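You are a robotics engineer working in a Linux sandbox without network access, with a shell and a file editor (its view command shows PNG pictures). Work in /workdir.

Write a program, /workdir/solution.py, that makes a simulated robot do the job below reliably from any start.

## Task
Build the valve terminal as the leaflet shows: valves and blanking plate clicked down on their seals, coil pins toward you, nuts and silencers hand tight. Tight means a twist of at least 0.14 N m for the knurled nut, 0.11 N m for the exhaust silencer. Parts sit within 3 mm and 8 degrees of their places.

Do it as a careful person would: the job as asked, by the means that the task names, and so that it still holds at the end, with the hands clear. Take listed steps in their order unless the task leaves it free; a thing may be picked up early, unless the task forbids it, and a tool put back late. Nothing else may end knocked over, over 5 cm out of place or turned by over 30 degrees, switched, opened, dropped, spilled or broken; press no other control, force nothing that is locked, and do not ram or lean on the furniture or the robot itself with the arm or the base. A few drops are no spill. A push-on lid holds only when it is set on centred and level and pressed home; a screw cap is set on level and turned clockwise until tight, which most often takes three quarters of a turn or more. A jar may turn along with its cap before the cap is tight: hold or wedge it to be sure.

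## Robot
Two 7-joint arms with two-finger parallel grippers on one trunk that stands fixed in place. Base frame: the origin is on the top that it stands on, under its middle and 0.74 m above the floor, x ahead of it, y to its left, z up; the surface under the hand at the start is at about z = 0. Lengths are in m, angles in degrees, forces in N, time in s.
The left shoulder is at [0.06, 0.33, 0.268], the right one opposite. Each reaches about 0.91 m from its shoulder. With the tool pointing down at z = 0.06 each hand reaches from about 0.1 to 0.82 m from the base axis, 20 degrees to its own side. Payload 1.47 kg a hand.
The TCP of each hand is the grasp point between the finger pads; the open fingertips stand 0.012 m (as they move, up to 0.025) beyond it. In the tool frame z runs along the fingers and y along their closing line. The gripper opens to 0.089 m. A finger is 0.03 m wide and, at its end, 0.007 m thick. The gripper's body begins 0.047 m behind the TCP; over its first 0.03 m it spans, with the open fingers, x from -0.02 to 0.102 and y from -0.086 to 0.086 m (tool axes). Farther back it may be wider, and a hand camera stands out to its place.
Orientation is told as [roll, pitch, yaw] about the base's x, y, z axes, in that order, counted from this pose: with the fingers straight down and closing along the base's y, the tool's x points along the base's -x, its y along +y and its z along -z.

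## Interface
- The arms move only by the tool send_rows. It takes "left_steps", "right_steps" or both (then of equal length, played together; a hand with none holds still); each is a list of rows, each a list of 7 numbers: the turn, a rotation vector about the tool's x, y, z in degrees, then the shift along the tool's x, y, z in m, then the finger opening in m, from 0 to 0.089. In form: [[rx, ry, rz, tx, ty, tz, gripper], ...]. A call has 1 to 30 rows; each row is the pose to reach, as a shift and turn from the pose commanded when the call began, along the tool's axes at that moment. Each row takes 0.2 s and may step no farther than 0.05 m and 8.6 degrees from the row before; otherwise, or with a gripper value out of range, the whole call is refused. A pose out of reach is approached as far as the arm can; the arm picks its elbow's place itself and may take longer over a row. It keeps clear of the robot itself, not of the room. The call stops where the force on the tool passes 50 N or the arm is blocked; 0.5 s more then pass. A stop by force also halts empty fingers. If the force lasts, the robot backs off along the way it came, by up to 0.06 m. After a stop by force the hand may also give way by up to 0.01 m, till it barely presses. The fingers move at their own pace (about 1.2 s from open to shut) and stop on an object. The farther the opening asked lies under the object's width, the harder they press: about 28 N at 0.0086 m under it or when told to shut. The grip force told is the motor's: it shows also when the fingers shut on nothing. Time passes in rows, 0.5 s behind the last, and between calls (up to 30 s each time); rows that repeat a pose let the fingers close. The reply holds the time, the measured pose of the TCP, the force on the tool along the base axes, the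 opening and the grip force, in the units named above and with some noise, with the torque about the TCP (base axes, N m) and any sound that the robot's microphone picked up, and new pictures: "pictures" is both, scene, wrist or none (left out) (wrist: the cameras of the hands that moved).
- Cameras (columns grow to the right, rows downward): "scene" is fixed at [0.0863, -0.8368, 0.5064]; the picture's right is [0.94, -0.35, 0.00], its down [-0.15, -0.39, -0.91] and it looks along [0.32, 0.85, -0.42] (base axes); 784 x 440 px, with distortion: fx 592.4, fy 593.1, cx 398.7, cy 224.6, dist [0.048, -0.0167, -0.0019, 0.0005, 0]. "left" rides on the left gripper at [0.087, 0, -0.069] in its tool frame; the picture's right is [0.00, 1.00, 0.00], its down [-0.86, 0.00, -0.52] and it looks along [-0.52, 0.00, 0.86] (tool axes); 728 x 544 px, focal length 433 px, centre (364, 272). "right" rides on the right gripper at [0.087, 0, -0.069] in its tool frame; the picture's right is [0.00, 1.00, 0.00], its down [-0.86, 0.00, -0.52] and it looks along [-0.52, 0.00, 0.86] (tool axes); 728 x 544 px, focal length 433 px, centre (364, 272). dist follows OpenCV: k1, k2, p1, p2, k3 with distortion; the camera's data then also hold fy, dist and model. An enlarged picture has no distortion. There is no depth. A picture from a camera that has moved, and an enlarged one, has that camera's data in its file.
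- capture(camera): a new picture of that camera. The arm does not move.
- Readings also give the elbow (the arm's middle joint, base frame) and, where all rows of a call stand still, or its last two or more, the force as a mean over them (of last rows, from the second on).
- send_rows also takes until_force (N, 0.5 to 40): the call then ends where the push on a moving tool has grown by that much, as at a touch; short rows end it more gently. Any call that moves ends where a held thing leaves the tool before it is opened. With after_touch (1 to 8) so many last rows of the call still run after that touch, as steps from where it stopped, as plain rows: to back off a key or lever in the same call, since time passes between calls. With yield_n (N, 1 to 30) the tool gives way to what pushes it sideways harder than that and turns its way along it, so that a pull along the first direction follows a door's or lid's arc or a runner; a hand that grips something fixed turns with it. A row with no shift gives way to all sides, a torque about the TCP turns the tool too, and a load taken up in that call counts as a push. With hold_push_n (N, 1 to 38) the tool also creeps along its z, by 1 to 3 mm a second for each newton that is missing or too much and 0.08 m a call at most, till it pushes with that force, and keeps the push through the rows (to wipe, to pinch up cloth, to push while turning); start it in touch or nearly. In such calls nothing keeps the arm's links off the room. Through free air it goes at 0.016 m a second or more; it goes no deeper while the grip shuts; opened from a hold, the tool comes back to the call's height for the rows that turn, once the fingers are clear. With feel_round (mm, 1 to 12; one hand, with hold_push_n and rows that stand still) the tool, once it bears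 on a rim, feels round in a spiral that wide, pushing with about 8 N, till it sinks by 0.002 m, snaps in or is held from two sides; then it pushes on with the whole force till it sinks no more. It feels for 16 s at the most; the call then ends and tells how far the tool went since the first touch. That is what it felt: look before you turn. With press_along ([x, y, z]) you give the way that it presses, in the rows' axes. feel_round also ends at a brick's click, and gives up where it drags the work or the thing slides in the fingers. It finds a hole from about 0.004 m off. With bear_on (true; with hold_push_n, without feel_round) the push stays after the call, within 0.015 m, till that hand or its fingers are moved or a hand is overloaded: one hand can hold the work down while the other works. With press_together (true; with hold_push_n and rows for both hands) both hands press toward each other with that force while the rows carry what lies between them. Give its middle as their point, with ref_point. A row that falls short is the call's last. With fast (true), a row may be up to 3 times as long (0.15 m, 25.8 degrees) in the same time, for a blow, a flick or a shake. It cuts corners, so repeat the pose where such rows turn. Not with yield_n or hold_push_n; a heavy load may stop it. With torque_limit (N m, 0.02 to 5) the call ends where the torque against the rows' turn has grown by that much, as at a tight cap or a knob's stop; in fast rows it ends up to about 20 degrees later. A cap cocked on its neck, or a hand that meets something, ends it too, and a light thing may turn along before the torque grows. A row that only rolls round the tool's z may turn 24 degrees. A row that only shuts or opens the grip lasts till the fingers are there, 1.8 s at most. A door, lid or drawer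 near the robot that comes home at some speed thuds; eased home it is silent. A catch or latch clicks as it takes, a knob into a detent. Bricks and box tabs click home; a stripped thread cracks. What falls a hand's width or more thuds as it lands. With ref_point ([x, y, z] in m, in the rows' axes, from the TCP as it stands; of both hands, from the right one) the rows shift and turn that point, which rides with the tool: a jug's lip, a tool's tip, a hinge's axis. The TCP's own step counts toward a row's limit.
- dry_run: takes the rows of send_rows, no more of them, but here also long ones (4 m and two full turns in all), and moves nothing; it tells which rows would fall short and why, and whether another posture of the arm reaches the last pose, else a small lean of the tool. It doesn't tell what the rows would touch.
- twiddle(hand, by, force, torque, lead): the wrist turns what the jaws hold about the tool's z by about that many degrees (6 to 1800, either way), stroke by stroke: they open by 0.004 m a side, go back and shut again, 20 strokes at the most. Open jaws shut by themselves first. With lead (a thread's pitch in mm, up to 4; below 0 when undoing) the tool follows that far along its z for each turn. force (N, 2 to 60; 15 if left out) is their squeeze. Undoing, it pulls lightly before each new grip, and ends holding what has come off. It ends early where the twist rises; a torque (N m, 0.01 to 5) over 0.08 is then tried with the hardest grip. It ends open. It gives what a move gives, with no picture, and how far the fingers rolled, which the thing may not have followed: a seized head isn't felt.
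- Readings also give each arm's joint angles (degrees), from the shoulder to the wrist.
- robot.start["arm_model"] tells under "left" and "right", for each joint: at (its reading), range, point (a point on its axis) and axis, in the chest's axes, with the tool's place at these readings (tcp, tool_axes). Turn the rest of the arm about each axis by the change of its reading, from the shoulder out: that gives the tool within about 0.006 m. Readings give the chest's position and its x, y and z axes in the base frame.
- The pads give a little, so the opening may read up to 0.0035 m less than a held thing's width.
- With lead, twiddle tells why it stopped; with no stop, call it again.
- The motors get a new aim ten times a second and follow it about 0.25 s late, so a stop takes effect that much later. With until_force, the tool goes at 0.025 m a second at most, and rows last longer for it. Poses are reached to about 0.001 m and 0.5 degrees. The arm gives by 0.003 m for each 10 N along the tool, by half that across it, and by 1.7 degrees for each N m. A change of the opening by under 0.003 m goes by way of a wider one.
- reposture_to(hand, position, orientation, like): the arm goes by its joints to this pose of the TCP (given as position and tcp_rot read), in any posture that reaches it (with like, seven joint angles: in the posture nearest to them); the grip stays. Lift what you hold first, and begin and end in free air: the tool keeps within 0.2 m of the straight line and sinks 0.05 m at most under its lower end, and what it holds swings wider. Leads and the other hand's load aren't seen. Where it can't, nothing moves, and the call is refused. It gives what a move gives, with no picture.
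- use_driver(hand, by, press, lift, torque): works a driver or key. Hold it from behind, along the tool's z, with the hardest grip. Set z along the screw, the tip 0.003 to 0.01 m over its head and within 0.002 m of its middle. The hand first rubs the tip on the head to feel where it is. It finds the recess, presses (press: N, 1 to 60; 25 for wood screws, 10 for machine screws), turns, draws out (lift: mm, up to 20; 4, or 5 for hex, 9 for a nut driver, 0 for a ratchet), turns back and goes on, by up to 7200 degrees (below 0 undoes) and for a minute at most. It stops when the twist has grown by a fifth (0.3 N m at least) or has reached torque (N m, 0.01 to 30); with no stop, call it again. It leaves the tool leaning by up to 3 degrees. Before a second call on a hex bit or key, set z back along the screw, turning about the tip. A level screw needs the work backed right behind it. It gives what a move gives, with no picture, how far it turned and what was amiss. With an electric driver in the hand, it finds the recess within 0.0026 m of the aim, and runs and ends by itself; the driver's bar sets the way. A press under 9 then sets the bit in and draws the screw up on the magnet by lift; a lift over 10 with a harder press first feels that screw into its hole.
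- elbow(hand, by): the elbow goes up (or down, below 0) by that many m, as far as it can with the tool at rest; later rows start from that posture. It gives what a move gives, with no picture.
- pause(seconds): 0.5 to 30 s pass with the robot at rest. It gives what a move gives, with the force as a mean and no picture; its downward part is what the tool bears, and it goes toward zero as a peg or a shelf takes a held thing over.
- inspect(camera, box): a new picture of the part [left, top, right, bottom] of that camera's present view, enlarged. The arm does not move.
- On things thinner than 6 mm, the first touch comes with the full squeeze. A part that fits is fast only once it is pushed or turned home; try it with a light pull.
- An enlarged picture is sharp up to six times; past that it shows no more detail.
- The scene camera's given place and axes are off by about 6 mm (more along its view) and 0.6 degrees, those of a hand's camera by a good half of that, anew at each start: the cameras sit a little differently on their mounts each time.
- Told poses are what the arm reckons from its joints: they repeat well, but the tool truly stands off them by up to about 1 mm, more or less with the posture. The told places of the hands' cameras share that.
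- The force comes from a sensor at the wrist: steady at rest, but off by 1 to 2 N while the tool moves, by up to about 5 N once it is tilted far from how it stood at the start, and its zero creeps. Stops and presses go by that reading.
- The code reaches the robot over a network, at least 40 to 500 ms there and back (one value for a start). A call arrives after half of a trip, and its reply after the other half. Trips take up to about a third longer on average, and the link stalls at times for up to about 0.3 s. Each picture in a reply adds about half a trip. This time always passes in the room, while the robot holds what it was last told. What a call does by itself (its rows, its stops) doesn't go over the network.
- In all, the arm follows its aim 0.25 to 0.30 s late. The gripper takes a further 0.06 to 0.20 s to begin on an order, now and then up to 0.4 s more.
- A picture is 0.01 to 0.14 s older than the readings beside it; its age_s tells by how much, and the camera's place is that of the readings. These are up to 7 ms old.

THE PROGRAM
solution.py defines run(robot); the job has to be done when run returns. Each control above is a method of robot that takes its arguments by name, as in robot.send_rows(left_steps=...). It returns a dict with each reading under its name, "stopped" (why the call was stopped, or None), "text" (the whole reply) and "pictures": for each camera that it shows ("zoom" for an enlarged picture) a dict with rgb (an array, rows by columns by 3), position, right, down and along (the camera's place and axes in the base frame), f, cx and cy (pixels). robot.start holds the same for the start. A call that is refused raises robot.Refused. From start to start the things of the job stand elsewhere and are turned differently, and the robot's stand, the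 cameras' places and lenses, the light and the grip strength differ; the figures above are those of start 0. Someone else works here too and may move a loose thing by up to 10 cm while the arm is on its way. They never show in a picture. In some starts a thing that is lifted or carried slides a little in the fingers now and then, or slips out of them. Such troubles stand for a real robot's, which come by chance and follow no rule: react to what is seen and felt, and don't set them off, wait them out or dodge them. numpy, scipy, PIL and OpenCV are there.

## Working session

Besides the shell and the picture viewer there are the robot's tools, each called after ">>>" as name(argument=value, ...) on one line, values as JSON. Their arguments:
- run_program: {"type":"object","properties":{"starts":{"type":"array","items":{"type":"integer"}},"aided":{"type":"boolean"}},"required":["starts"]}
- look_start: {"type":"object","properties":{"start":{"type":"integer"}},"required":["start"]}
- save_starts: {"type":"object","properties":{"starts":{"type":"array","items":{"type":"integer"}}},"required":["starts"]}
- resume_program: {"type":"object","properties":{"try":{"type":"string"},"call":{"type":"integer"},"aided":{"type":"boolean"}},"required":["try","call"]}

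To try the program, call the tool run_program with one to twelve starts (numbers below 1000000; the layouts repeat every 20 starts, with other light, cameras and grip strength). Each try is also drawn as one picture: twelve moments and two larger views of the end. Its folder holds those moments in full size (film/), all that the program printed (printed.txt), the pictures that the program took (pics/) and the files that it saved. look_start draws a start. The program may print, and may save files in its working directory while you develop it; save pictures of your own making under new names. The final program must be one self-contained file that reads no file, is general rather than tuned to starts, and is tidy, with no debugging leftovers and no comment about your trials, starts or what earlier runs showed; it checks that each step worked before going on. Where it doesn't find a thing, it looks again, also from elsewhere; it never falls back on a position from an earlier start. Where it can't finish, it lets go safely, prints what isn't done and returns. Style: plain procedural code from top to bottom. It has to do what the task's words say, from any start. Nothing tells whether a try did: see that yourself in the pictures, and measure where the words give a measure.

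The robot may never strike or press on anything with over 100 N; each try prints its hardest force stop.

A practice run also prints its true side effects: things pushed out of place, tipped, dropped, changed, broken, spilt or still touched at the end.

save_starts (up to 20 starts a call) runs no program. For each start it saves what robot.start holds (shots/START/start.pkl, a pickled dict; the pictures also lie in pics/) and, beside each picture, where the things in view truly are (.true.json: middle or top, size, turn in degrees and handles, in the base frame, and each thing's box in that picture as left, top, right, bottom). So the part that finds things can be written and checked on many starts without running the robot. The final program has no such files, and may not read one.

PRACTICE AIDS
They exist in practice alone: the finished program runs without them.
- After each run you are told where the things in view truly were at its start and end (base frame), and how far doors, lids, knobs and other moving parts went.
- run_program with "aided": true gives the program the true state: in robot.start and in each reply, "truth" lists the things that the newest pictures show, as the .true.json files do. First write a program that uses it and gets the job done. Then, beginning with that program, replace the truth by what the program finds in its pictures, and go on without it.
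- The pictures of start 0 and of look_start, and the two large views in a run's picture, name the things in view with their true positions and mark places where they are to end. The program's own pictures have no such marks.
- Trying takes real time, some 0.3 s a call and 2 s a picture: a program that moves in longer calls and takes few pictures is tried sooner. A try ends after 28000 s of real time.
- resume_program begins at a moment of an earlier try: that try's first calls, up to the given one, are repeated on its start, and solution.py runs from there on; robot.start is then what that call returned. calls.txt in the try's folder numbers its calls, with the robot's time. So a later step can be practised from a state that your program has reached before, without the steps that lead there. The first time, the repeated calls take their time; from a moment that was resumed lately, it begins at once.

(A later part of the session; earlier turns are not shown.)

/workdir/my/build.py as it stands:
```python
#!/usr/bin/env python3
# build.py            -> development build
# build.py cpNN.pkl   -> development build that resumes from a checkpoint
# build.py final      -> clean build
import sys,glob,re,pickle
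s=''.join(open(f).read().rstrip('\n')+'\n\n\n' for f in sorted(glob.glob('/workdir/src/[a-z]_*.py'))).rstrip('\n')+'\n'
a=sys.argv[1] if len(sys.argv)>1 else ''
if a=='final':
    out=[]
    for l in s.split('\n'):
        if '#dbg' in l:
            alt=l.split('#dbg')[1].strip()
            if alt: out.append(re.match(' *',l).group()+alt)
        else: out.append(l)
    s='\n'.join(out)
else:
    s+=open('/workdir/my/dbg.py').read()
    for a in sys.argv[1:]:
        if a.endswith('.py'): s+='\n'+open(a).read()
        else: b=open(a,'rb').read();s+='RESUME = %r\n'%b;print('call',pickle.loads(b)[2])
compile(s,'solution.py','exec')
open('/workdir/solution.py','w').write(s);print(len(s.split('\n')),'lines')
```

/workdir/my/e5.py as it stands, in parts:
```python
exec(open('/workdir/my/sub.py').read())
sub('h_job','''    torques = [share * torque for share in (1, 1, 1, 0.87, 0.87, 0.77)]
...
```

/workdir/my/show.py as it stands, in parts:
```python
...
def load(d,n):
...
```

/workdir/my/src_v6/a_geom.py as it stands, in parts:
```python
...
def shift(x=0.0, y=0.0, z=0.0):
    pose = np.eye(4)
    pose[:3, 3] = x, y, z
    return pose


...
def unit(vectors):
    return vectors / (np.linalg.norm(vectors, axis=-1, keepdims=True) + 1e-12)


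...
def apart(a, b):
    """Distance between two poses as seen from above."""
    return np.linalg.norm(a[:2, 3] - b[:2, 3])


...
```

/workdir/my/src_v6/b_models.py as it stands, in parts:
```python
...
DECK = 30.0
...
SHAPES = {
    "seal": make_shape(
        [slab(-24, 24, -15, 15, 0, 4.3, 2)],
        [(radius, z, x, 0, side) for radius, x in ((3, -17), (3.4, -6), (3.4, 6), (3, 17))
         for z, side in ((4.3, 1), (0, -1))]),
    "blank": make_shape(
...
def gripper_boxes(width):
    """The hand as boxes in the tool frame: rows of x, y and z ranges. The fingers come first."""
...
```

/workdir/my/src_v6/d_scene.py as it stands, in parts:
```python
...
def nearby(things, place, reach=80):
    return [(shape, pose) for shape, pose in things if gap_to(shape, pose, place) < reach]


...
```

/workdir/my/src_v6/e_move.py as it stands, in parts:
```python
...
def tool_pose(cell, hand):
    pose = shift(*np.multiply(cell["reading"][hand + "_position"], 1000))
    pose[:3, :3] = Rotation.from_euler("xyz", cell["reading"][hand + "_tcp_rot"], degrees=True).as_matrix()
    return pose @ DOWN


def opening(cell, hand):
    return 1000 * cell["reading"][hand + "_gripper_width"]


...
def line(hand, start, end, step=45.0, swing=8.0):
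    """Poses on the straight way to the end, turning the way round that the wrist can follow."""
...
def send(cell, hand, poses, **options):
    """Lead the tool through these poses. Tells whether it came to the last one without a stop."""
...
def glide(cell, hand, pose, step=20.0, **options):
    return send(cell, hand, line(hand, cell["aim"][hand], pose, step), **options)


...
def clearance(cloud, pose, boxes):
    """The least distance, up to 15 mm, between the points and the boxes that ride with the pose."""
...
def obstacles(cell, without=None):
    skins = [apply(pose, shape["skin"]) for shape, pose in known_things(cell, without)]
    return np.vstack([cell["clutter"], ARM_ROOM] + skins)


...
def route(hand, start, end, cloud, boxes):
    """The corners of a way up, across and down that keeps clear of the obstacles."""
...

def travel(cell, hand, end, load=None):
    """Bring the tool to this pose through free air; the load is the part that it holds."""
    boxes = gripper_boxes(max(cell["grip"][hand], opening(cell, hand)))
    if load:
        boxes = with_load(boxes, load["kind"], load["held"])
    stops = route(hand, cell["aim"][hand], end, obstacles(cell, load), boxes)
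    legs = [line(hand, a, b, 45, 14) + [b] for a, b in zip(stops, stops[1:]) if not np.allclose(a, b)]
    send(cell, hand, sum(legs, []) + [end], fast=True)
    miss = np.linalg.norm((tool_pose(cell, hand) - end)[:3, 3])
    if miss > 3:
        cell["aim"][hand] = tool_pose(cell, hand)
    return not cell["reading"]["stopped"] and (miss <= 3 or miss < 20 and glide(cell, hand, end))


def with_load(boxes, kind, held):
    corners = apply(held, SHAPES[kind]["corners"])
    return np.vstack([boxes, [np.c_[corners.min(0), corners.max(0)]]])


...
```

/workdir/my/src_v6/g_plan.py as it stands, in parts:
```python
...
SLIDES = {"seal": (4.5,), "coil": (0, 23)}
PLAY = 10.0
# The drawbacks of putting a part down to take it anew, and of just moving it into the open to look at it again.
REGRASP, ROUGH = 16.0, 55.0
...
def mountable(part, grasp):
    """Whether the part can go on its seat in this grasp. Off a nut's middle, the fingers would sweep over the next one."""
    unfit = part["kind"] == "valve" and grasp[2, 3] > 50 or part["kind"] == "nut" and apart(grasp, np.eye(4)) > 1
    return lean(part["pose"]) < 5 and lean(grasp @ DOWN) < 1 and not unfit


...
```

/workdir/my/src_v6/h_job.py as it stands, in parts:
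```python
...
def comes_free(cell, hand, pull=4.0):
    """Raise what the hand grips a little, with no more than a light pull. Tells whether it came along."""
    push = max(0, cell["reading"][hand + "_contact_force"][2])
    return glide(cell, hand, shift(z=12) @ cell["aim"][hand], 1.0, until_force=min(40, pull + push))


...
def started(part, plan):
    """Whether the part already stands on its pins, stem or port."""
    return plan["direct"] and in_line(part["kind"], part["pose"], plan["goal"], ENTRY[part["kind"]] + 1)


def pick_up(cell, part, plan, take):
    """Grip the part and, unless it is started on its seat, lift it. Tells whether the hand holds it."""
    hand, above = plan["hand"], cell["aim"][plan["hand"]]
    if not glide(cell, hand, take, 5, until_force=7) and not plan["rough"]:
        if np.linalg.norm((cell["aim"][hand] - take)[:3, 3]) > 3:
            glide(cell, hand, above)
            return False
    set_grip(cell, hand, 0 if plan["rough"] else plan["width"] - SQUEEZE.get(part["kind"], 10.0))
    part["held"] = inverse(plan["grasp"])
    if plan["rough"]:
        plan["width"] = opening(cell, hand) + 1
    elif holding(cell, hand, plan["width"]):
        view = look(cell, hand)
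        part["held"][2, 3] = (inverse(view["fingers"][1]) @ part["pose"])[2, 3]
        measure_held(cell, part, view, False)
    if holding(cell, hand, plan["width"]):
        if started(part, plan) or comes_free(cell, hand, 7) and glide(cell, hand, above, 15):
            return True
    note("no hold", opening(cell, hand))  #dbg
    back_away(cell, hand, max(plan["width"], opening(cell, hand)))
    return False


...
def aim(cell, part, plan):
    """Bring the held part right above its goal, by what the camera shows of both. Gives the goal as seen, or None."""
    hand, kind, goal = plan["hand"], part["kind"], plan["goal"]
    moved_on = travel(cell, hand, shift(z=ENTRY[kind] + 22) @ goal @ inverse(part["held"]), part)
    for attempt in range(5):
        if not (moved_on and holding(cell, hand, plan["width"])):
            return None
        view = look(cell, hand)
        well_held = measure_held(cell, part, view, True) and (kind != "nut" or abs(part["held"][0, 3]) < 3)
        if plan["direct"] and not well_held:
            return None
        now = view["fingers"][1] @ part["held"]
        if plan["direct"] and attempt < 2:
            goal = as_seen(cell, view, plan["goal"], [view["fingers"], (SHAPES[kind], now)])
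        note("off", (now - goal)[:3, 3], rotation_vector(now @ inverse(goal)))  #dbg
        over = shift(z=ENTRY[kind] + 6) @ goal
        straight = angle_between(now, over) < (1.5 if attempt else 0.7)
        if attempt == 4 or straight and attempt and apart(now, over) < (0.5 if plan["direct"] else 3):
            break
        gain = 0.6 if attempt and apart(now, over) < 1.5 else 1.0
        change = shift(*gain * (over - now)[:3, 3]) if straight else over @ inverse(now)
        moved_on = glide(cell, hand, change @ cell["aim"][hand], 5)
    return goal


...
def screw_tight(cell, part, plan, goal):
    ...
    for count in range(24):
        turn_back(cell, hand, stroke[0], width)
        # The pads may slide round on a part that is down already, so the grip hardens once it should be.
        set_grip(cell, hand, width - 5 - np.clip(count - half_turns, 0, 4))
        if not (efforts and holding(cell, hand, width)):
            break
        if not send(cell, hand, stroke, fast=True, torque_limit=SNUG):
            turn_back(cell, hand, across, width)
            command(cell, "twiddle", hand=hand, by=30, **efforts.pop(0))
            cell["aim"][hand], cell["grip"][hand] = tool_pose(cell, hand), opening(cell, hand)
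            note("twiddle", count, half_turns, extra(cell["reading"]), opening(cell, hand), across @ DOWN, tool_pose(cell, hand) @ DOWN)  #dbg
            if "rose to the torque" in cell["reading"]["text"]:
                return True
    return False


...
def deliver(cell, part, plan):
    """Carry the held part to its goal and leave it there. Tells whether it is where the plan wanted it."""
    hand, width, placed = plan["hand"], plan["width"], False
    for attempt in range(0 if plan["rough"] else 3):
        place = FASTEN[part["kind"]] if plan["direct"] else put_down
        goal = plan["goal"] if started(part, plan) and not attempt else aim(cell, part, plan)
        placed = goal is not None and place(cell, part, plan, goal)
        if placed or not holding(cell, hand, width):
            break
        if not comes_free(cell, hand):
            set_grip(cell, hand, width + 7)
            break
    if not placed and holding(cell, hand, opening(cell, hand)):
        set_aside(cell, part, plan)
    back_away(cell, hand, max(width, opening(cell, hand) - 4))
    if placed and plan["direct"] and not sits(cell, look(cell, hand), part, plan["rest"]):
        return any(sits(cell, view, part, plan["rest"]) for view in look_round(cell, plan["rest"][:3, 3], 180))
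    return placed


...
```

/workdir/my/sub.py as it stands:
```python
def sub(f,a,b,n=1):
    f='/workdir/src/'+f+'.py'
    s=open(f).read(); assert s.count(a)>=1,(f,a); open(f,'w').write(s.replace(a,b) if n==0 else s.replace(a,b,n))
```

```bash
cd /workdir && awk '$1>=681 && $1<=704' runs/029_start68/trace.txt | cut -c1-330; cat src/a_geom.py | head -140; sed -n 1,127p src/b_models.py
```

```text
681 1625.4 right <285.9 -719.7 279.9 y120> [0.90 0.01 -0.10] w 32.0 0.1 F [-0.20 -0.10 0.00] J [-23, -6, -36, 114, -4, 71, 3] {'fast': True} []
684 1634.2 left <175.6 -179.6 126.6 y100 l15> [-3.5 -0.20 0.45] w 30.0 0.0 F [-0.90 1.3 -1.0] J [18, 18, 59, 128, -28, 30, 17] {'fast': True} []
685 1635.4 left <179.2 -178.7 126.8 y100 l15> [0.10 0.70 0.65] w 30.0 0.0 F [-0.80 1.0 -1.1] J [18, 18, 59, 128, -28, 30, 17] {} []
687 1640.1 left <182.3 -197.4 58.2 y100 l15> [0.07 0.33 0.43] w 30.0 0.1 F [-1.5 0.80 -1.3] J [32, 29, 43, 124, -43, 25, 27] {'until_force': 7} []
688 1642.2 left <182.6 -197.4 58.1 y100 l15> [0.37 0.33 0.33] w 19.2 23.9 F [-0.80 0.90 -0.80] J [32, 29, 43, 124, -43, 25, 27] {} []
690 1646.5 left <183.3 -197.5 69.7 y100 l15> [1.1 0.23 -0.07] w 19.2 23.5 F [-0.60 0.60 -1.6] J [31, 28, 45, 124, -41, 26, 26] {'until_force': 7} []
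691 1648.4 left <179.2 -179.0 126.2 y100 l15> [0.10 0.40 0.05] w 19.2 22.8 F [-0.90 1.2 -1.2] J [19, 18, 58, 128, -28, 30, 16] {} []
692 1649.7 left <179.8 -179.2 150.5 y100 l15> [-280.6 -424.5 59.3] w 19.2 23.2 F [-0.70 1.0 -1.5] J [13, 16, 64, 127, -24, 33, 13] {'fast': True} ['left hand out of reach, approached as far as the arm can: row 1 (row 1: the arm would meet the other arm; short by 0.004 m and 0.0 degrees)']
693 1652.9 left <179.4 -179.0 152.7 y100 l15> [-0.40 0.20 -9.8] w 19.2 23.4 F [-0.50 1.1 -1.1] J [-1, 52, 90, 122, -66, 59, 39] {'until_force': 4.0} ['left hand out of reach, approached as far as the arm can: row 7 (row 7: the arm would meet the other arm; short by 0.004 m and 0.0 degrees)']
694 1654.6 left <179.4 -179.0 152.7 y100 l15> [0.00 0.00 0.00] w 26.4 0.0 F [-0.60 1.2 -1.0] J [-1, 52, 90, 122, -66, 59, 39] {} ['heard: thud']
695 1656.0 left <179.3 -179.0 152.7 y100 l15> [-0.10 0.00 0.00] w 29.2 0.1 F [-0.40 1.4 -0.80] J [-1, 52, 90, 122, -66, 59, 39] {} []
696 1658.0 left <178.2 -173.8 172.2 y100 l15> [-0.34 0.10 0.18] w 29.2 0.1 F [-1.1 1.2 -1.0] J [0, 70, 100, 121, -78, 77, 44] {} []
697 1659.6 left <176.3 -162.8 216.1 y100 l15> [-0.29 -0.39 0.61] w 29.2 0.0 F [-0.90 1.2 -1.3] J [-2, 68, 106, 120, -73, 81, 42] {} []
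698 1663.2 left <173.5 -138.5 240.0 y-14> [-0.19 -0.23 0.00] w 88.8 0.2 F [0.10 0.20 -0.90] J [10, 75, 112, 106, -68, 106, -72] {'fast': True} []
700 1667.4 left <204.9 -168.7 240.7 y106> [-0.05 -0.47 0.70] w 88.8 0.0 F [-0.10 0.10 -0.50] J [8, 57, 99, 100, -57, 92, 37] {'fast': True} []
702 1669.7 left <202.6 -162.9 240.3 y137> [7.8 -17.6 0.30] w 88.8 0.0 F [-0.30 -0.10 -0.50] J [6, 52, 96, 101, -52, 88, 66] {'fast': True} ['left hand out of reach, approached as far as the arm can: row 3 (row 3: the arm would meet the other arm; short by 0.002 m and 8.0 degrees)']
703 1670.9 left <202.4 -162.6 240.1 y137> [7.6 -17.3 0.10] w 88.8 0.1 F [0.20 -0.10 -0.30] J [6, 52, 96, 102, -52, 88, 66] {} ['left hand out of reach, approached as far as the arm can: row 1 (row 1: the arm would meet the other arm; short by 0.002 m and 8.0 degrees)']
704 1677.1 left <287.0 720.1 279.6 y-120> [2.0 0.39 -0.40] w 88.8 0.1 F [0.40 -0.40 -0.40] J [-119, 87, 128, 106, -75, 125, 53] {'fast': True} []
"""Builds the valve terminal: seals, valves and blanking plate, coils, nuts, silencers.

Lengths are in millimetres and angles in degrees; poses are 4 x 4 matrices in the base frame.
Each part has its origin under the middle of its foot, its z upward and its front toward its -x.
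"""
import functools
import heapq
import itertools

import cv2
import numpy as np
from scipy.optimize import least_squares
from scipy.spatial import ConvexHull, cKDTree
from scipy.spatial.transform import Rotation


# ---------------------------------------------------------------- poses

def shift(x=0.0, y=0.0, z=0.0):
    pose = np.eye(4)
    pose[:3, 3] = x, y, z
    return pose


def turn(x=0.0, y=0.0, z=0.0):
    pose = np.eye(4)
    pose[:3, :3] = cv2.Rodrigues(np.radians([x, y, z]))[0]
    return pose


def inverse(pose):
    back = np.eye(4)
    back[:3, :3] = pose[:3, :3].T
    back[:3, 3] = -pose[:3, :3].T @ pose[:3, 3]
    return back


def apply(pose, points):
    return np.asarray(points, float) @ pose[:3, :3].T + pose[:3, 3]


def rotation_vector(pose):
    return Rotation.from_matrix(pose[:3, :3]).as_rotvec(degrees=True)


def heading(pose):
    return np.degrees(np.arctan2(-pose[0, 1], pose[1, 1]))


def lean(pose):
    return np.degrees(np.arccos(np.clip(pose[2, 2], -1, 1)))


def wrap(angle, period=360.0):
    return (angle + period / 2) % period - period / 2


def unit(vectors):
    return vectors / (np.linalg.norm(vectors, axis=-1, keepdims=True) + 1e-12)


def angle_between(a, b):
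    return np.degrees(np.arccos(np.clip((np.trace(a[:3, :3].T @ b[:3, :3]) - 1) / 2, -1, 1)))


def first(pair):
    return pair[0]


def apart(a, b):
    """Distance between two poses as seen from above."""
    return np.linalg.norm(a[:2, 3] - b[:2, 3])


# ---------------------------------------------------------------- shapes

def slab(x0, x1, y0, y1, z0, z1, cut=0.0):
    """Corners of a box whose upright edges are cut off."""
    outline = {(x, y) for x in (x0, x1) for y in (y0 + cut, y1 - cut)}
    outline |= {(x, y) for x in (x0 + cut, x1 - cut) for y in (y0, y1)}
    return np.array([(x, y, z) for x, y in sorted(outline) for z in (z0, z1)], float)


def circle(radius, z, x=0.0, y=0.0, sides=32):
    angles = np.arange(sides) * 2 * np.pi / sides
    return np.c_[x + radius * np.cos(angles), y + radius * np.sin(angles), np.full(sides, float(z))]


def lathe(profile, x=0.0, y=0.0):
    return np.vstack([circle(radius, z, x, y) for radius, z in profile])


def planes_of(corners):
    return np.unique(np.round(ConvexHull(corners).equations, 5) + 0.0, axis=0)


def skin_of(corners):
    """Points all over a convex solid, the closer the smaller it is."""
    spacing = 2.5 + np.ptp(corners, axis=0).mean() / 25
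    points = [corners]
    for a, b, c in corners[ConvexHull(corners).simplices]:
        steps = np.linspace(0, 1, int(max(np.linalg.norm([b - a, c - a, c - b], axis=1)) / spacing) + 2)
        s, t = (grid.reshape(-1, 1) for grid in np.meshgrid(steps, steps))
        points.append((a + s * (b - a) + t * (c - a))[(s + t)[:, 0] < 1.001])
    points = np.vstack(points)
    return points[np.unique(np.round(points / spacing), axis=0, return_index=True)[1]]


def make_shape(solids, rings=(), plain=(), spacing=1.5):
    """Edge points of convex solids and of rings (radius, z, x, y, side) on their level faces.

    Plain solids take up room and hide edges, but their own edges aren't looked for.
    """
    rows = []
    for corners in solids:
        hull = ConvexHull(corners)
        for i, k in itertools.product(range(len(hull.simplices)), range(3)):
            j = hull.neighbors[i, k]
            one, other = hull.equations[i, :3], hull.equations[j, :3]
            if j > i and one @ other < 0.9999:
                a, b = corners[np.delete(hull.simplices[i], k)]
                count = max(1, round(np.linalg.norm(b - a) / spacing))
                for t in (np.arange(count) + 0.5) / count:
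                    rows.append([*(a + t * (b - a)), *unit(b - a), *one, *other, one @ other < 0.6])
    for radius, z, x, y, side in rings:
        for p in circle(radius, z, x, y, max(16, round(radius * 6))):
            rows.append([*p, (y - p[1]) / radius, (p[0] - x) / radius, 0, 0, 0, side, 0, 0, side, 1])
    bodies = list(solids) + list(plain)
    return {"edges": np.array(rows, float), "solids": bodies, "corners": np.vstack(bodies),
            "planes": [planes_of(corners) for corners in bodies], "skin": np.vstack([skin_of(c) for c in bodies])}


def gap_to(shape, pose, points):
    """How far the points are outside the shape at least; below zero inside."""
    local = apply(inverse(pose), points)
    return np.min([(local @ planes[:, :3].T + planes[:, 3]).max(-1) for planes in shape["planes"]], axis=0)


PITCH = 36.0
DECK = 30.0
RACK = 10.3
PORTS = [(3.4, x, k * PITCH) for k in range(-2, 3) for x in (-6, 6)] + [(6.9, 0, y) for y in (-122, 122)]
PINS = [(x, k * PITCH) for k in range(-2, 3) for x in (-17, 17)]
PIN_HOLES = [(3, 0, x, 0, -1) for x in (-17, 17)]

SHAPES = {
    "seal": make_shape(
        [slab(-24, 24, -15, 15, 0, 4.3, 2)],
        [(radius, z, x, 0, side) for radius, x in ((3, -17), (3.4, -6), (3.4, 6), (3, 17))
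         for z, side in ((4.3, 1), (0, -1))]),
    "blank": make_shape(
        [slab(-24.8, 24.8, -14.6, 14.6, 0.2, 9.6, 0.9), slab(-24.5, 24.5, -14.55, 14.55, 9.6, 17.6, 0.9)], PIN_HOLES),
    "valve": make_shape(
        [slab(-25, 25, -15, 15, 0, 10, 0.6), slab(-24.9, 24.9, -14.9, 14.9, 10, 29.7, 0.6),
         np.vstack([slab(-24.7, -6.7, -14.5, 14.5, 29.7, 32), slab(-24.7, -8.7, -14.5, 14.5, 34, 34)]),
         lathe([(5, 29.7), (5, 56), (4, 57)], 9), lathe([(4, 57), (4, 64.5), (3, 66)], 9)],
        [(2.9, 34.7, -17, 0, 1)]),
    "coil": make_shape(
        [slab(-14.9, 14.9, -13.9, 13.9, 0, 26.2, 2.4), slab(-21, -14.9, -9, 9, 7.5, 23)],
        [(8.5, 26.7, 0, 0, 1), (5.4, 26.7, 0, 0, 1), (5.4, 0, 0, 0, -1)],
        plain=[slab(-26, -21, -5.5, 5.5, 12, 18)]),
    "nut": make_shape(
        [lathe([(9.3, 0.3), (9.3, 10), (8.4, 11)])],
        [(radius, z, 0, 0, side) for radius in (8.5, 4.4) for z, side in ((11, 1), (0, -1))]),
    "silencer": make_shape(
        [lathe([(9.45, 18), (9.45, 49.5), (7.9, 52)]), lathe([(10.15, 11), (10.15, 18.5)]),
         lathe([(4.3, 0), (5.6, 2.3), (5.6, 11)])]),
    "manifold": make_shape(
        [slab(-28, 28, -140, 140, 0, DECK)], [(radius, DECK, x, y, 1) for radius, x, y in PORTS],
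        plain=[lathe([(2.6, DECK), (2.6, 39), (1, 42)], x, y)[::4] for x, y in PINS]
        + [slab(-41, -28, y - 8, y + 8, 4, 20) for y in (-72, -36, 0, 36, 72, 122)]
        + [slab(-22, 22, -162, 162, 0, 7)], spacing=6),
    "rack": make_shape([], plain=[slab(-16, 16, -148, 148, 0, RACK)]),
    "leaflet": make_shape([], plain=[np.vstack([slab(-2, 230, -214, 214, 0, 3), slab(165, 230, -214, 214, 3, 265)])]),
    "room": make_shape([], plain=[slab(355, 560, -700, 700, 0, 450), slab(155, 355, -700, -490, 0, 265),
                                  slab(76, 160, -640, -422, 0, 16), slab(90, 145, -640, -452, 16, 130)]),
    "robot": make_shape([], plain=[
        lathe([(50, 0), (50, 85)]), slab(-60, 72, -24, 24, 85, 123), np.vstack([circle(26, 120, -20), circle(26, 600, -160)]),
        *(lathe([(radius, 0), (radius, top)], 60, y) for radius, top in ((63, 12), (50, 330)) for y in (-330, 330))]),
}


# Points inside each part that show its colour from any side.
CORES = {kind: np.array(points, float) for kind, points in {
    "seal": list(itertools.product((-20, -11, 0, 11, 20), (-11, -6, 6, 11), (2.2,))),
    "blank": list(itertools.product((-20, -10, 0, 10, 20), (-10, 0, 10), (12, 17))),
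    "valve": list(itertools.product((-20, -10, 0, 10, 20), (-10, 0, 10), (15, 25))),
    "coil": list(itertools.product((-10, 0, 10), (-10, 0, 10), (4, 13, 22))),
    "nut": circle(6.6, 10.5, sides=12),
    "silencer": list(itertools.product((-5, 5), (-5, 5), (20, 27, 33, 39, 46))),
}.items()}
# Patches that tell a part's sides apart: a shade, whether the patch has it, and points just under its surface.
PATCHES = {
    "blank": [("pit", shade, np.vstack([circle(1.5, z, x, sides=8) for x in (-17, 17)]))
              for shade, z in ((True, 0.3), (False, 17.3))],
    "valve": [("grey", True, lathe([(3.7, 60), (3.7, 63), (2, 65.7)], 9))],
    "coil": [("dark", False, circle(7, 25.9)), ("dark", True, circle(7, 0.3)),
             ("grey", True, np.array([(x, y, z) for x in (-20.7, -19.5, -18) for y in (-8.7, -7, -2, 2, 7, 8.7)
                                      for z in (7.8, 10, 15, 20.5, 22.7)])),
             ("dark", True, np.array(list(itertools.product((-7, 0, 7), (-13.6, 13.6), (7, 13, 19)))))],
}
BLOB_SIZE = {"seal": 11, "blank": 11, "valve": 11, "coil": 10, "nut": 6, "silencer": 7}
SYMMETRY = {"seal": 180, "blank": 180, "valve": 360, "coil": 360, "nut": 1, "silencer": 1}
# The move that turns over a part that looks the same either way up.
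OVER = {"seal": shift(z=4.3) @ turn(x=180), "nut": shift(z=11) @ turn(x=180)}
# The ways in which each part can lie, as turns from upright.
LYING = {"seal": [], "nut": [(0, 90)], "silencer": [(0, 91)], "blank": [(90, 0), (0, 90), (180, 0)],
         "coil": [(90, 0), (-90, 0), (0, 90), (0, -90), (0, -50), (180, 0)],
         "valve": [(90, 0), (-90, 0), (0, 90), (0, -90), (0, -134), (108, 0), (-108, 0)]}
ASKEW = [(angle * x, angle * y) for angle, ways in ((12, 3), (35, 8), (60, 8), (85, 12), (110, 12), (140, 8), (168, 3))
         for x, y, _ in circle(1, 0, sides=ways)]


def resting(kind, tilt=(0, 0), z=0.0):
    pose = turn(*tilt)
    return shift(z=z - apply(pose, SHAPES[kind]["edges"][:, :3])[:, 2].min()) @ pose


def all_rests(kind):
    return [resting(kind, tilt) for tilt in [(0, 0)] + LYING[kind]] + [shift(z=RACK)]


def core_of(kind, pose):
    return apply(pose @ OVER[kind] if kind in OVER and lean(pose) > 120 else pose, CORES[kind])


def middle_of(kind, pose):
    return core_of(kind, pose).mean(0)


def twin(kind, pose, like):
    """Of the poses that the part's symmetry makes the same, the one that is turned least from another."""
    flips = [np.eye(4)] + ([OVER[kind]] if kind in OVER else [])
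    return min((pose @ flip @ turn(z=angle) for flip in flips for angle in range(0, 360, SYMMETRY[kind])),
               key=lambda other: angle_between(other, like))


def in_line(kind, pose, seat, height):
    """Whether a part in this pose lines up with the seat, at most so high above it."""
    pose = twin(kind, pose, seat)
    return apart(pose, seat) < 2.2 and angle_between(pose, seat) < 5.5 and -3 < (pose - seat)[2, 3] < height


def tip_reach(width):
    """How far the fingertips stand beyond the TCP: the fingers swing on arcs."""
    return np.sqrt(54.7 ** 2 - (width / 2 - 9) ** 2) - 29.5


def gripper_boxes(width):
    """The hand as boxes in the tool frame: rows of x, y and z ranges. The fingers come first."""
    tip, pad = tip_reach(width), width / 2
    finger = [(15, pad, pad + 7, tip - 55, tip), (12, pad, pad + 12.5, tip - 55, tip - 11),
              (15, pad, pad + 17, tip - 65, tip - 39), (8, pad, pad + 32, tip - 70, tip - 50),
              (6, pad, pad + 49, tip - 90, tip - 62)]
    boxes = [[(-x, x), sorted((side * y0, side * y1)), (z0, z1)] for x, y0, y1, z0, z1 in finger for side in (-1, 1)]
    return np.array(boxes + [
        [(-26, 26), (-52, 52), (-80, -44)], [(-40, 40), (-54, 54), (-150, -80)], [(-62, 0), (-22, 22), (-127, -83)],
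        [(62, 112), (-24, 24), (-105, -60)], [(0, 90), (-10, 10), (-134, -85)],
        [(-48, 48), (-48, 48), (-220, -150)], [(-55, 55), (-55, 55), (-320, -220)]], float)


def finger_shape(width):
    solids = [slab(*box.ravel()) for box in gripper_boxes(width)[:8]]
    return {"solids": solids, "planes": [planes_of(corners) for corners in solids]}
```

```bash
cd /workdir && cat my/slips.py; for b in 027 028 029; do python3 my/slips.py $b | cut -c1-200 | head -30; done; grep -n "def nearby" -A6 src/*.py
```

```text
import re,glob,sys
import numpy as np
for f in sorted(sum([glob.glob(f'runs/{a}_*/notes.txt') for a in sys.argv[1:]],[])):
    kind=None;last=None;L=open(f).read().split('\n')
    for i,l in enumerate(L):
        if '=====' in l: kind=l.split()[3]
        m=re.match(r'#(\d+) held (\S+) (\S+) change \[(.*?)\] \[(.*?)\] \[(.*?)\]',l)
        if m:
            ch=np.array(m[4].split(),float);g=np.array(m[6].split(),float)
            if len(g)>1 and np.linalg.norm(ch)>1.0:
                nxt=next((x for x in L[i:] if 'lowered' in x),'')
                print(f[5:16],kind,'#'+m[1],m[2],'ch',m[4],'|',m[5],'| prev %.2f same %.2f best %.2f'%(last,g[0],g[1:].max()/.9),nxt[:40])
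            last=g.max()
027_start36 valve #159 0.90 ch -0.09 -0.08 15.9 | 0.09 0.83 -0.09 | prev 0.59 same 0.22 best 0.56 #168 lowered [0.15 0.47 2.7] [0.40 0.20 
027_start36 silencer #644 0.91 ch 1.3 0.47 10.2 | -0.34 -0.14 -0.00 | prev 0.54 same 0.32 best 0.51 #647 lowered [0.16 0.50 10.2] [0.20 -0.4
027_start39 nut #541 0.89 ch 1.6 -0.03 -0.00 | -0.00 -0.01 0.00 | prev 0.58 same 0.50 best 0.51 #548 lowered [0.76 0.14 11.3] [0.30 -0.5
027_start39 nut #728 0.96 ch 4.7 1.5 -1.3 | -0.00 0.30 0.00 | prev 0.21 same 0.26 best 0.38 #731 lowered [-0.29 1.3 2.9] [1.1 -0.20 
027_start74 valve #203 0.96 ch -0.37 0.32 4.0 | -0.10 0.56 -0.33 | prev 0.64 same 0.38 best 0.63 #206 lowered [0.15 -0.34 4.9] [-0.10 -0.
028_start60 coil #333 0.90 ch 1.1 -0.00 0.02 | -0.01 2.9 -0.25 | prev 0.62 same 0.59 best 0.72 #336 lowered [1.1 0.00 0.55] [0.00 0.70 
028_start60 coil #349 0.97 ch 0.31 -0.06 11.8 | 0.04 0.11 0.19 | prev 0.69 same 0.20 best 0.71 #358 lowered [0.18 0.26 -2.7] [-0.10 0.2
028_start64 coil #317 0.72 ch 1.9 -0.01 -0.05 | 0.05 4.5 -0.18 | prev 0.57 same 0.59 best 0.69 #320 lowered [0.25 -0.02 0.70] [0.10 0.8
028_start67 blank #200 0.89 ch -1.4 -0.26 4.7 | -0.00 -1.3 0.15 | prev 0.42 same 0.27 best 0.41 #203 lowered [0.61 0.87 -1.2] [-2.2 1.8 
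028_start67 valve #278 0.79 ch -0.67 -0.00 12.3 | 0.09 0.54 0.27 | prev 0.56 same 0.23 best 0.49 #285 lowered [0.67 -0.71 3.8] [-0.50 -0.
028_start67 coil #441 0.94 ch -0.78 0.02 4.4 | 0.01 2.5 -0.34 | prev 0.64 same 0.47 best 0.68 #446 lowered [0.54 0.31 -2.7] [-0.40 0.3
028_start72 blank #144 0.89 ch 0.68 -0.84 -0.00 | -0.00 -0.15 -0.05 | prev 0.45 same 0.45 best 0.44 #151 lowered [0.37 1.4 -0.00] [-0.60 0.1
029_start68 valve #220 0.91 ch 0.23 0.01 7.2 | -0.08 0.17 -0.05 | prev 0.57 same 0.27 best 0.58 #223 lowered [-0.59 0.05 4.6] [-0.50 -0.
029_start68 nut #512 0.97 ch -1.8 -0.08 0.00 | 0.00 0.05 0.00 | prev 0.49 same 0.62 best 0.63 #515 lowered [-0.01 -0.03 1.0] [0.30 -1.
029_start71 valve #804 0.74 ch -1.8 0.58 4.9 | 0.13 2.7 -0.66 | prev 0.52 same 0.44 best 0.58 #807 lowered [0.83 0.75 0.07] [0.00 0.50
029_start73 blank #142 0.83 ch -0.81 -0.79 0.00 | -0.01 -0.02 0.12 | prev 0.46 same 0.49 best 0.49 #151 lowered [-0.03 -0.27 -0.01] [0.60 0
029_start76 valve #291 0.86 ch -0.80 0.07 5.5 | 0.01 -0.74 0.19 | prev 0.58 same 0.23 best 0.54 #294 lowered [-0.18 -1.1 3.5] [-0.70 0.2
029_start76 coil #363 0.90 ch -0.42 -0.06 3.4 | -0.01 1.6 0.07 | prev 0.68 same 0.52 best 0.68 #368 lowered [-0.97 1.0 24.4] [-0.20 -0.
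029_start76 coil #451 0.97 ch -0.92 -0.01 2.1 | -0.02 -2.9 -0.03 | prev 0.65 same 0.58 best 0.66 #456 lowered [-1.1 1.1 0.78] [-0.30 -0.8
029_start76 silencer #702 0.86 ch -1.4 -0.05 4.6 | -0.00 -0.55 0.00 | prev 0.47 same 0.37 best 0.48 #711 lowered [-1.0 0.98 4.0] [-0.20 -0.8
029_start76 silencer #743 0.82 ch -0.89 0.21 6.5 | -0.28 -0.06 -0.00 | prev 0.47 same 0.31 best 0.50 #752 lowered [-0.38 1.0 4.4] [0.50 -0.60
src/d_scene.py:160:def nearby(things, place, reach=80):
src/d_scene.py-161-    return [(shape, pose) for shape, pose in things if gap_to(shape, pose, place) < reach]
src/d_scene.py-162-
src/d_scene.py-163-
src/d_scene.py-164-def likeness(views, kind, pose, others):
src/d_scene.py-165-    """1 where the part's sides look as they should in this pose; each wrong patch halves it."""
src/d_scene.py-166-    result = 1.0
```

```bash
cd /workdir && cat > /tmp/ed.py <<'EOF'
exec(open('/workdir/my/sub.py').read())
sub('h_job','by=30, **efforts','by=60, **efforts')
sub('h_job','''        if started(part, plan) or comes_free(cell, hand, 7) and glide(cell, hand, above, 15):
''','''        # A part that lies on the terminal may be caught on a mounted one, so it is pulled more gently.
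        pull = 7 if nearby([(SHAPES["manifold"], cell["manifold"])], (*take[:2, 3], DECK), 25) else 20
        if started(part, plan) or comes_free(cell, hand, pull) and glide(cell, hand, above, 15):
''')
sub('h_job','''(kind != "nut" or abs(part["held"][0, 3]) < 3)''','''abs(part["held"][0, 3]) < OFF_MIDDLE[kind]''')
sub('g_plan','''    """Whether the part can go on its seat in this grasp. Off a nut's middle, the fingers would sweep over the next one."""
    unfit = part["kind"] == "valve" and grasp[2, 3] > 50 or part["kind"] == "nut" and apart(grasp, np.eye(4)) > 1
''','''    """Whether the part can go on its seat in this grasp."""
    unfit = part["kind"] == "valve" and grasp[2, 3] > 50 or apart(grasp, np.eye(4)) > OFF_MIDDLE[part["kind"]]
''')
sub('g_plan','''PLAY = 10.0
''','''# How far off its middle a part may be held for the fingers to pass its neighbours on the terminal.
OFF_MIDDLE = {"seal": 5, "blank": 5, "valve": 5, "coil": 12, "nut": 3, "silencer": 12}
PLAY = 10.0
''')
sub('h_job','''        if not comes_free(cell, hand):
            set_grip''','''        if goal is not None and not comes_free(cell, hand):
            set_grip''')
sub('e_move','''def travel(cell, hand, end, load=None):
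    """Bring the tool to this pose through free air; the load is the part that it holds."""
    boxes = gripper_boxes(max(cell["grip"][hand], opening(cell, hand)))
    if load:
        boxes = with_load(boxes, load["kind"], load["held"])
    stops = route(hand, cell["aim"][hand], end, obstacles(cell, load), boxes)
    legs = [line(hand, a, b, 45, 14) + [b] for a, b in zip(stops, stops[1:]) if not np.allclose(a, b)]
    send(cell, hand, sum(legs, []) + [end], fast=True)
    miss = np.linalg.norm((tool_pose(cell, hand) - end)[:3, 3])
    if miss > 3:
        cell["aim"][hand] = tool_pose(cell, hand)
    return not cell["reading"]["stopped"] and (miss <= 3 or miss < 20 and glide(cell, hand, end))
''','''def follow(cell, hand, stops):
    """Lead the tool quickly along a route. Tells whether it came to the end."""
    legs = [line(hand, a, b, 45, 14) + [b] for a, b in zip(stops, stops[1:]) if not np.allclose(a, b)]
    send(cell, hand, sum(legs, []) + stops[-1:], fast=True)
    miss = np.linalg.norm((tool_pose(cell, hand) - stops[-1])[:3, 3])
    if miss > 3:
        cell["aim"][hand] = tool_pose(cell, hand)
    return not cell["reading"]["stopped"] and (miss <= 3 or miss < 20 and glide(cell, hand, stops[-1]))


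def travel(cell, hand, end, load=None):
    """Bring the tool to this pose through free air; the load is the part that it holds."""
    cloud, boxes = obstacles(cell, load), gripper_boxes(max(cell["grip"][hand], opening(cell, hand)))
    if load:
        boxes = with_load(boxes, load["kind"], load["held"])
    if follow(cell, hand, route(hand, cell["aim"][hand], end, cloud, boxes)):
        return True
    # An arm that is hemmed in by the robot itself gets free by way of the middle of the bench.
    now = cell["aim"][hand]
    inward = shift(*60 * unit((330, 0) - now[:2, 3])) @ now
    free = all(clearance(cloud, pose, boxes) > 5 for pose in line(hand, now, inward, 15))
    return ("would meet" in cell["reading"]["text"] and free
            and follow(cell, hand, [now] + route(hand, inward, end, cloud, boxes)))
''')
EOF
python3 /tmp/ed.py && python3 my/build.py && grep -h -o "the arm would [a-z ']*\|a joint[a-z ']*\|row [0-9]*: [a-z ']*" runs/02[4-9]_*/notes.txt | sed 's/row [0-9]*: //' | sort | uniq -c
```

```text
1845 lines
     34 the arm would meet the other arm
    420 the arm would meet the robot's body
```

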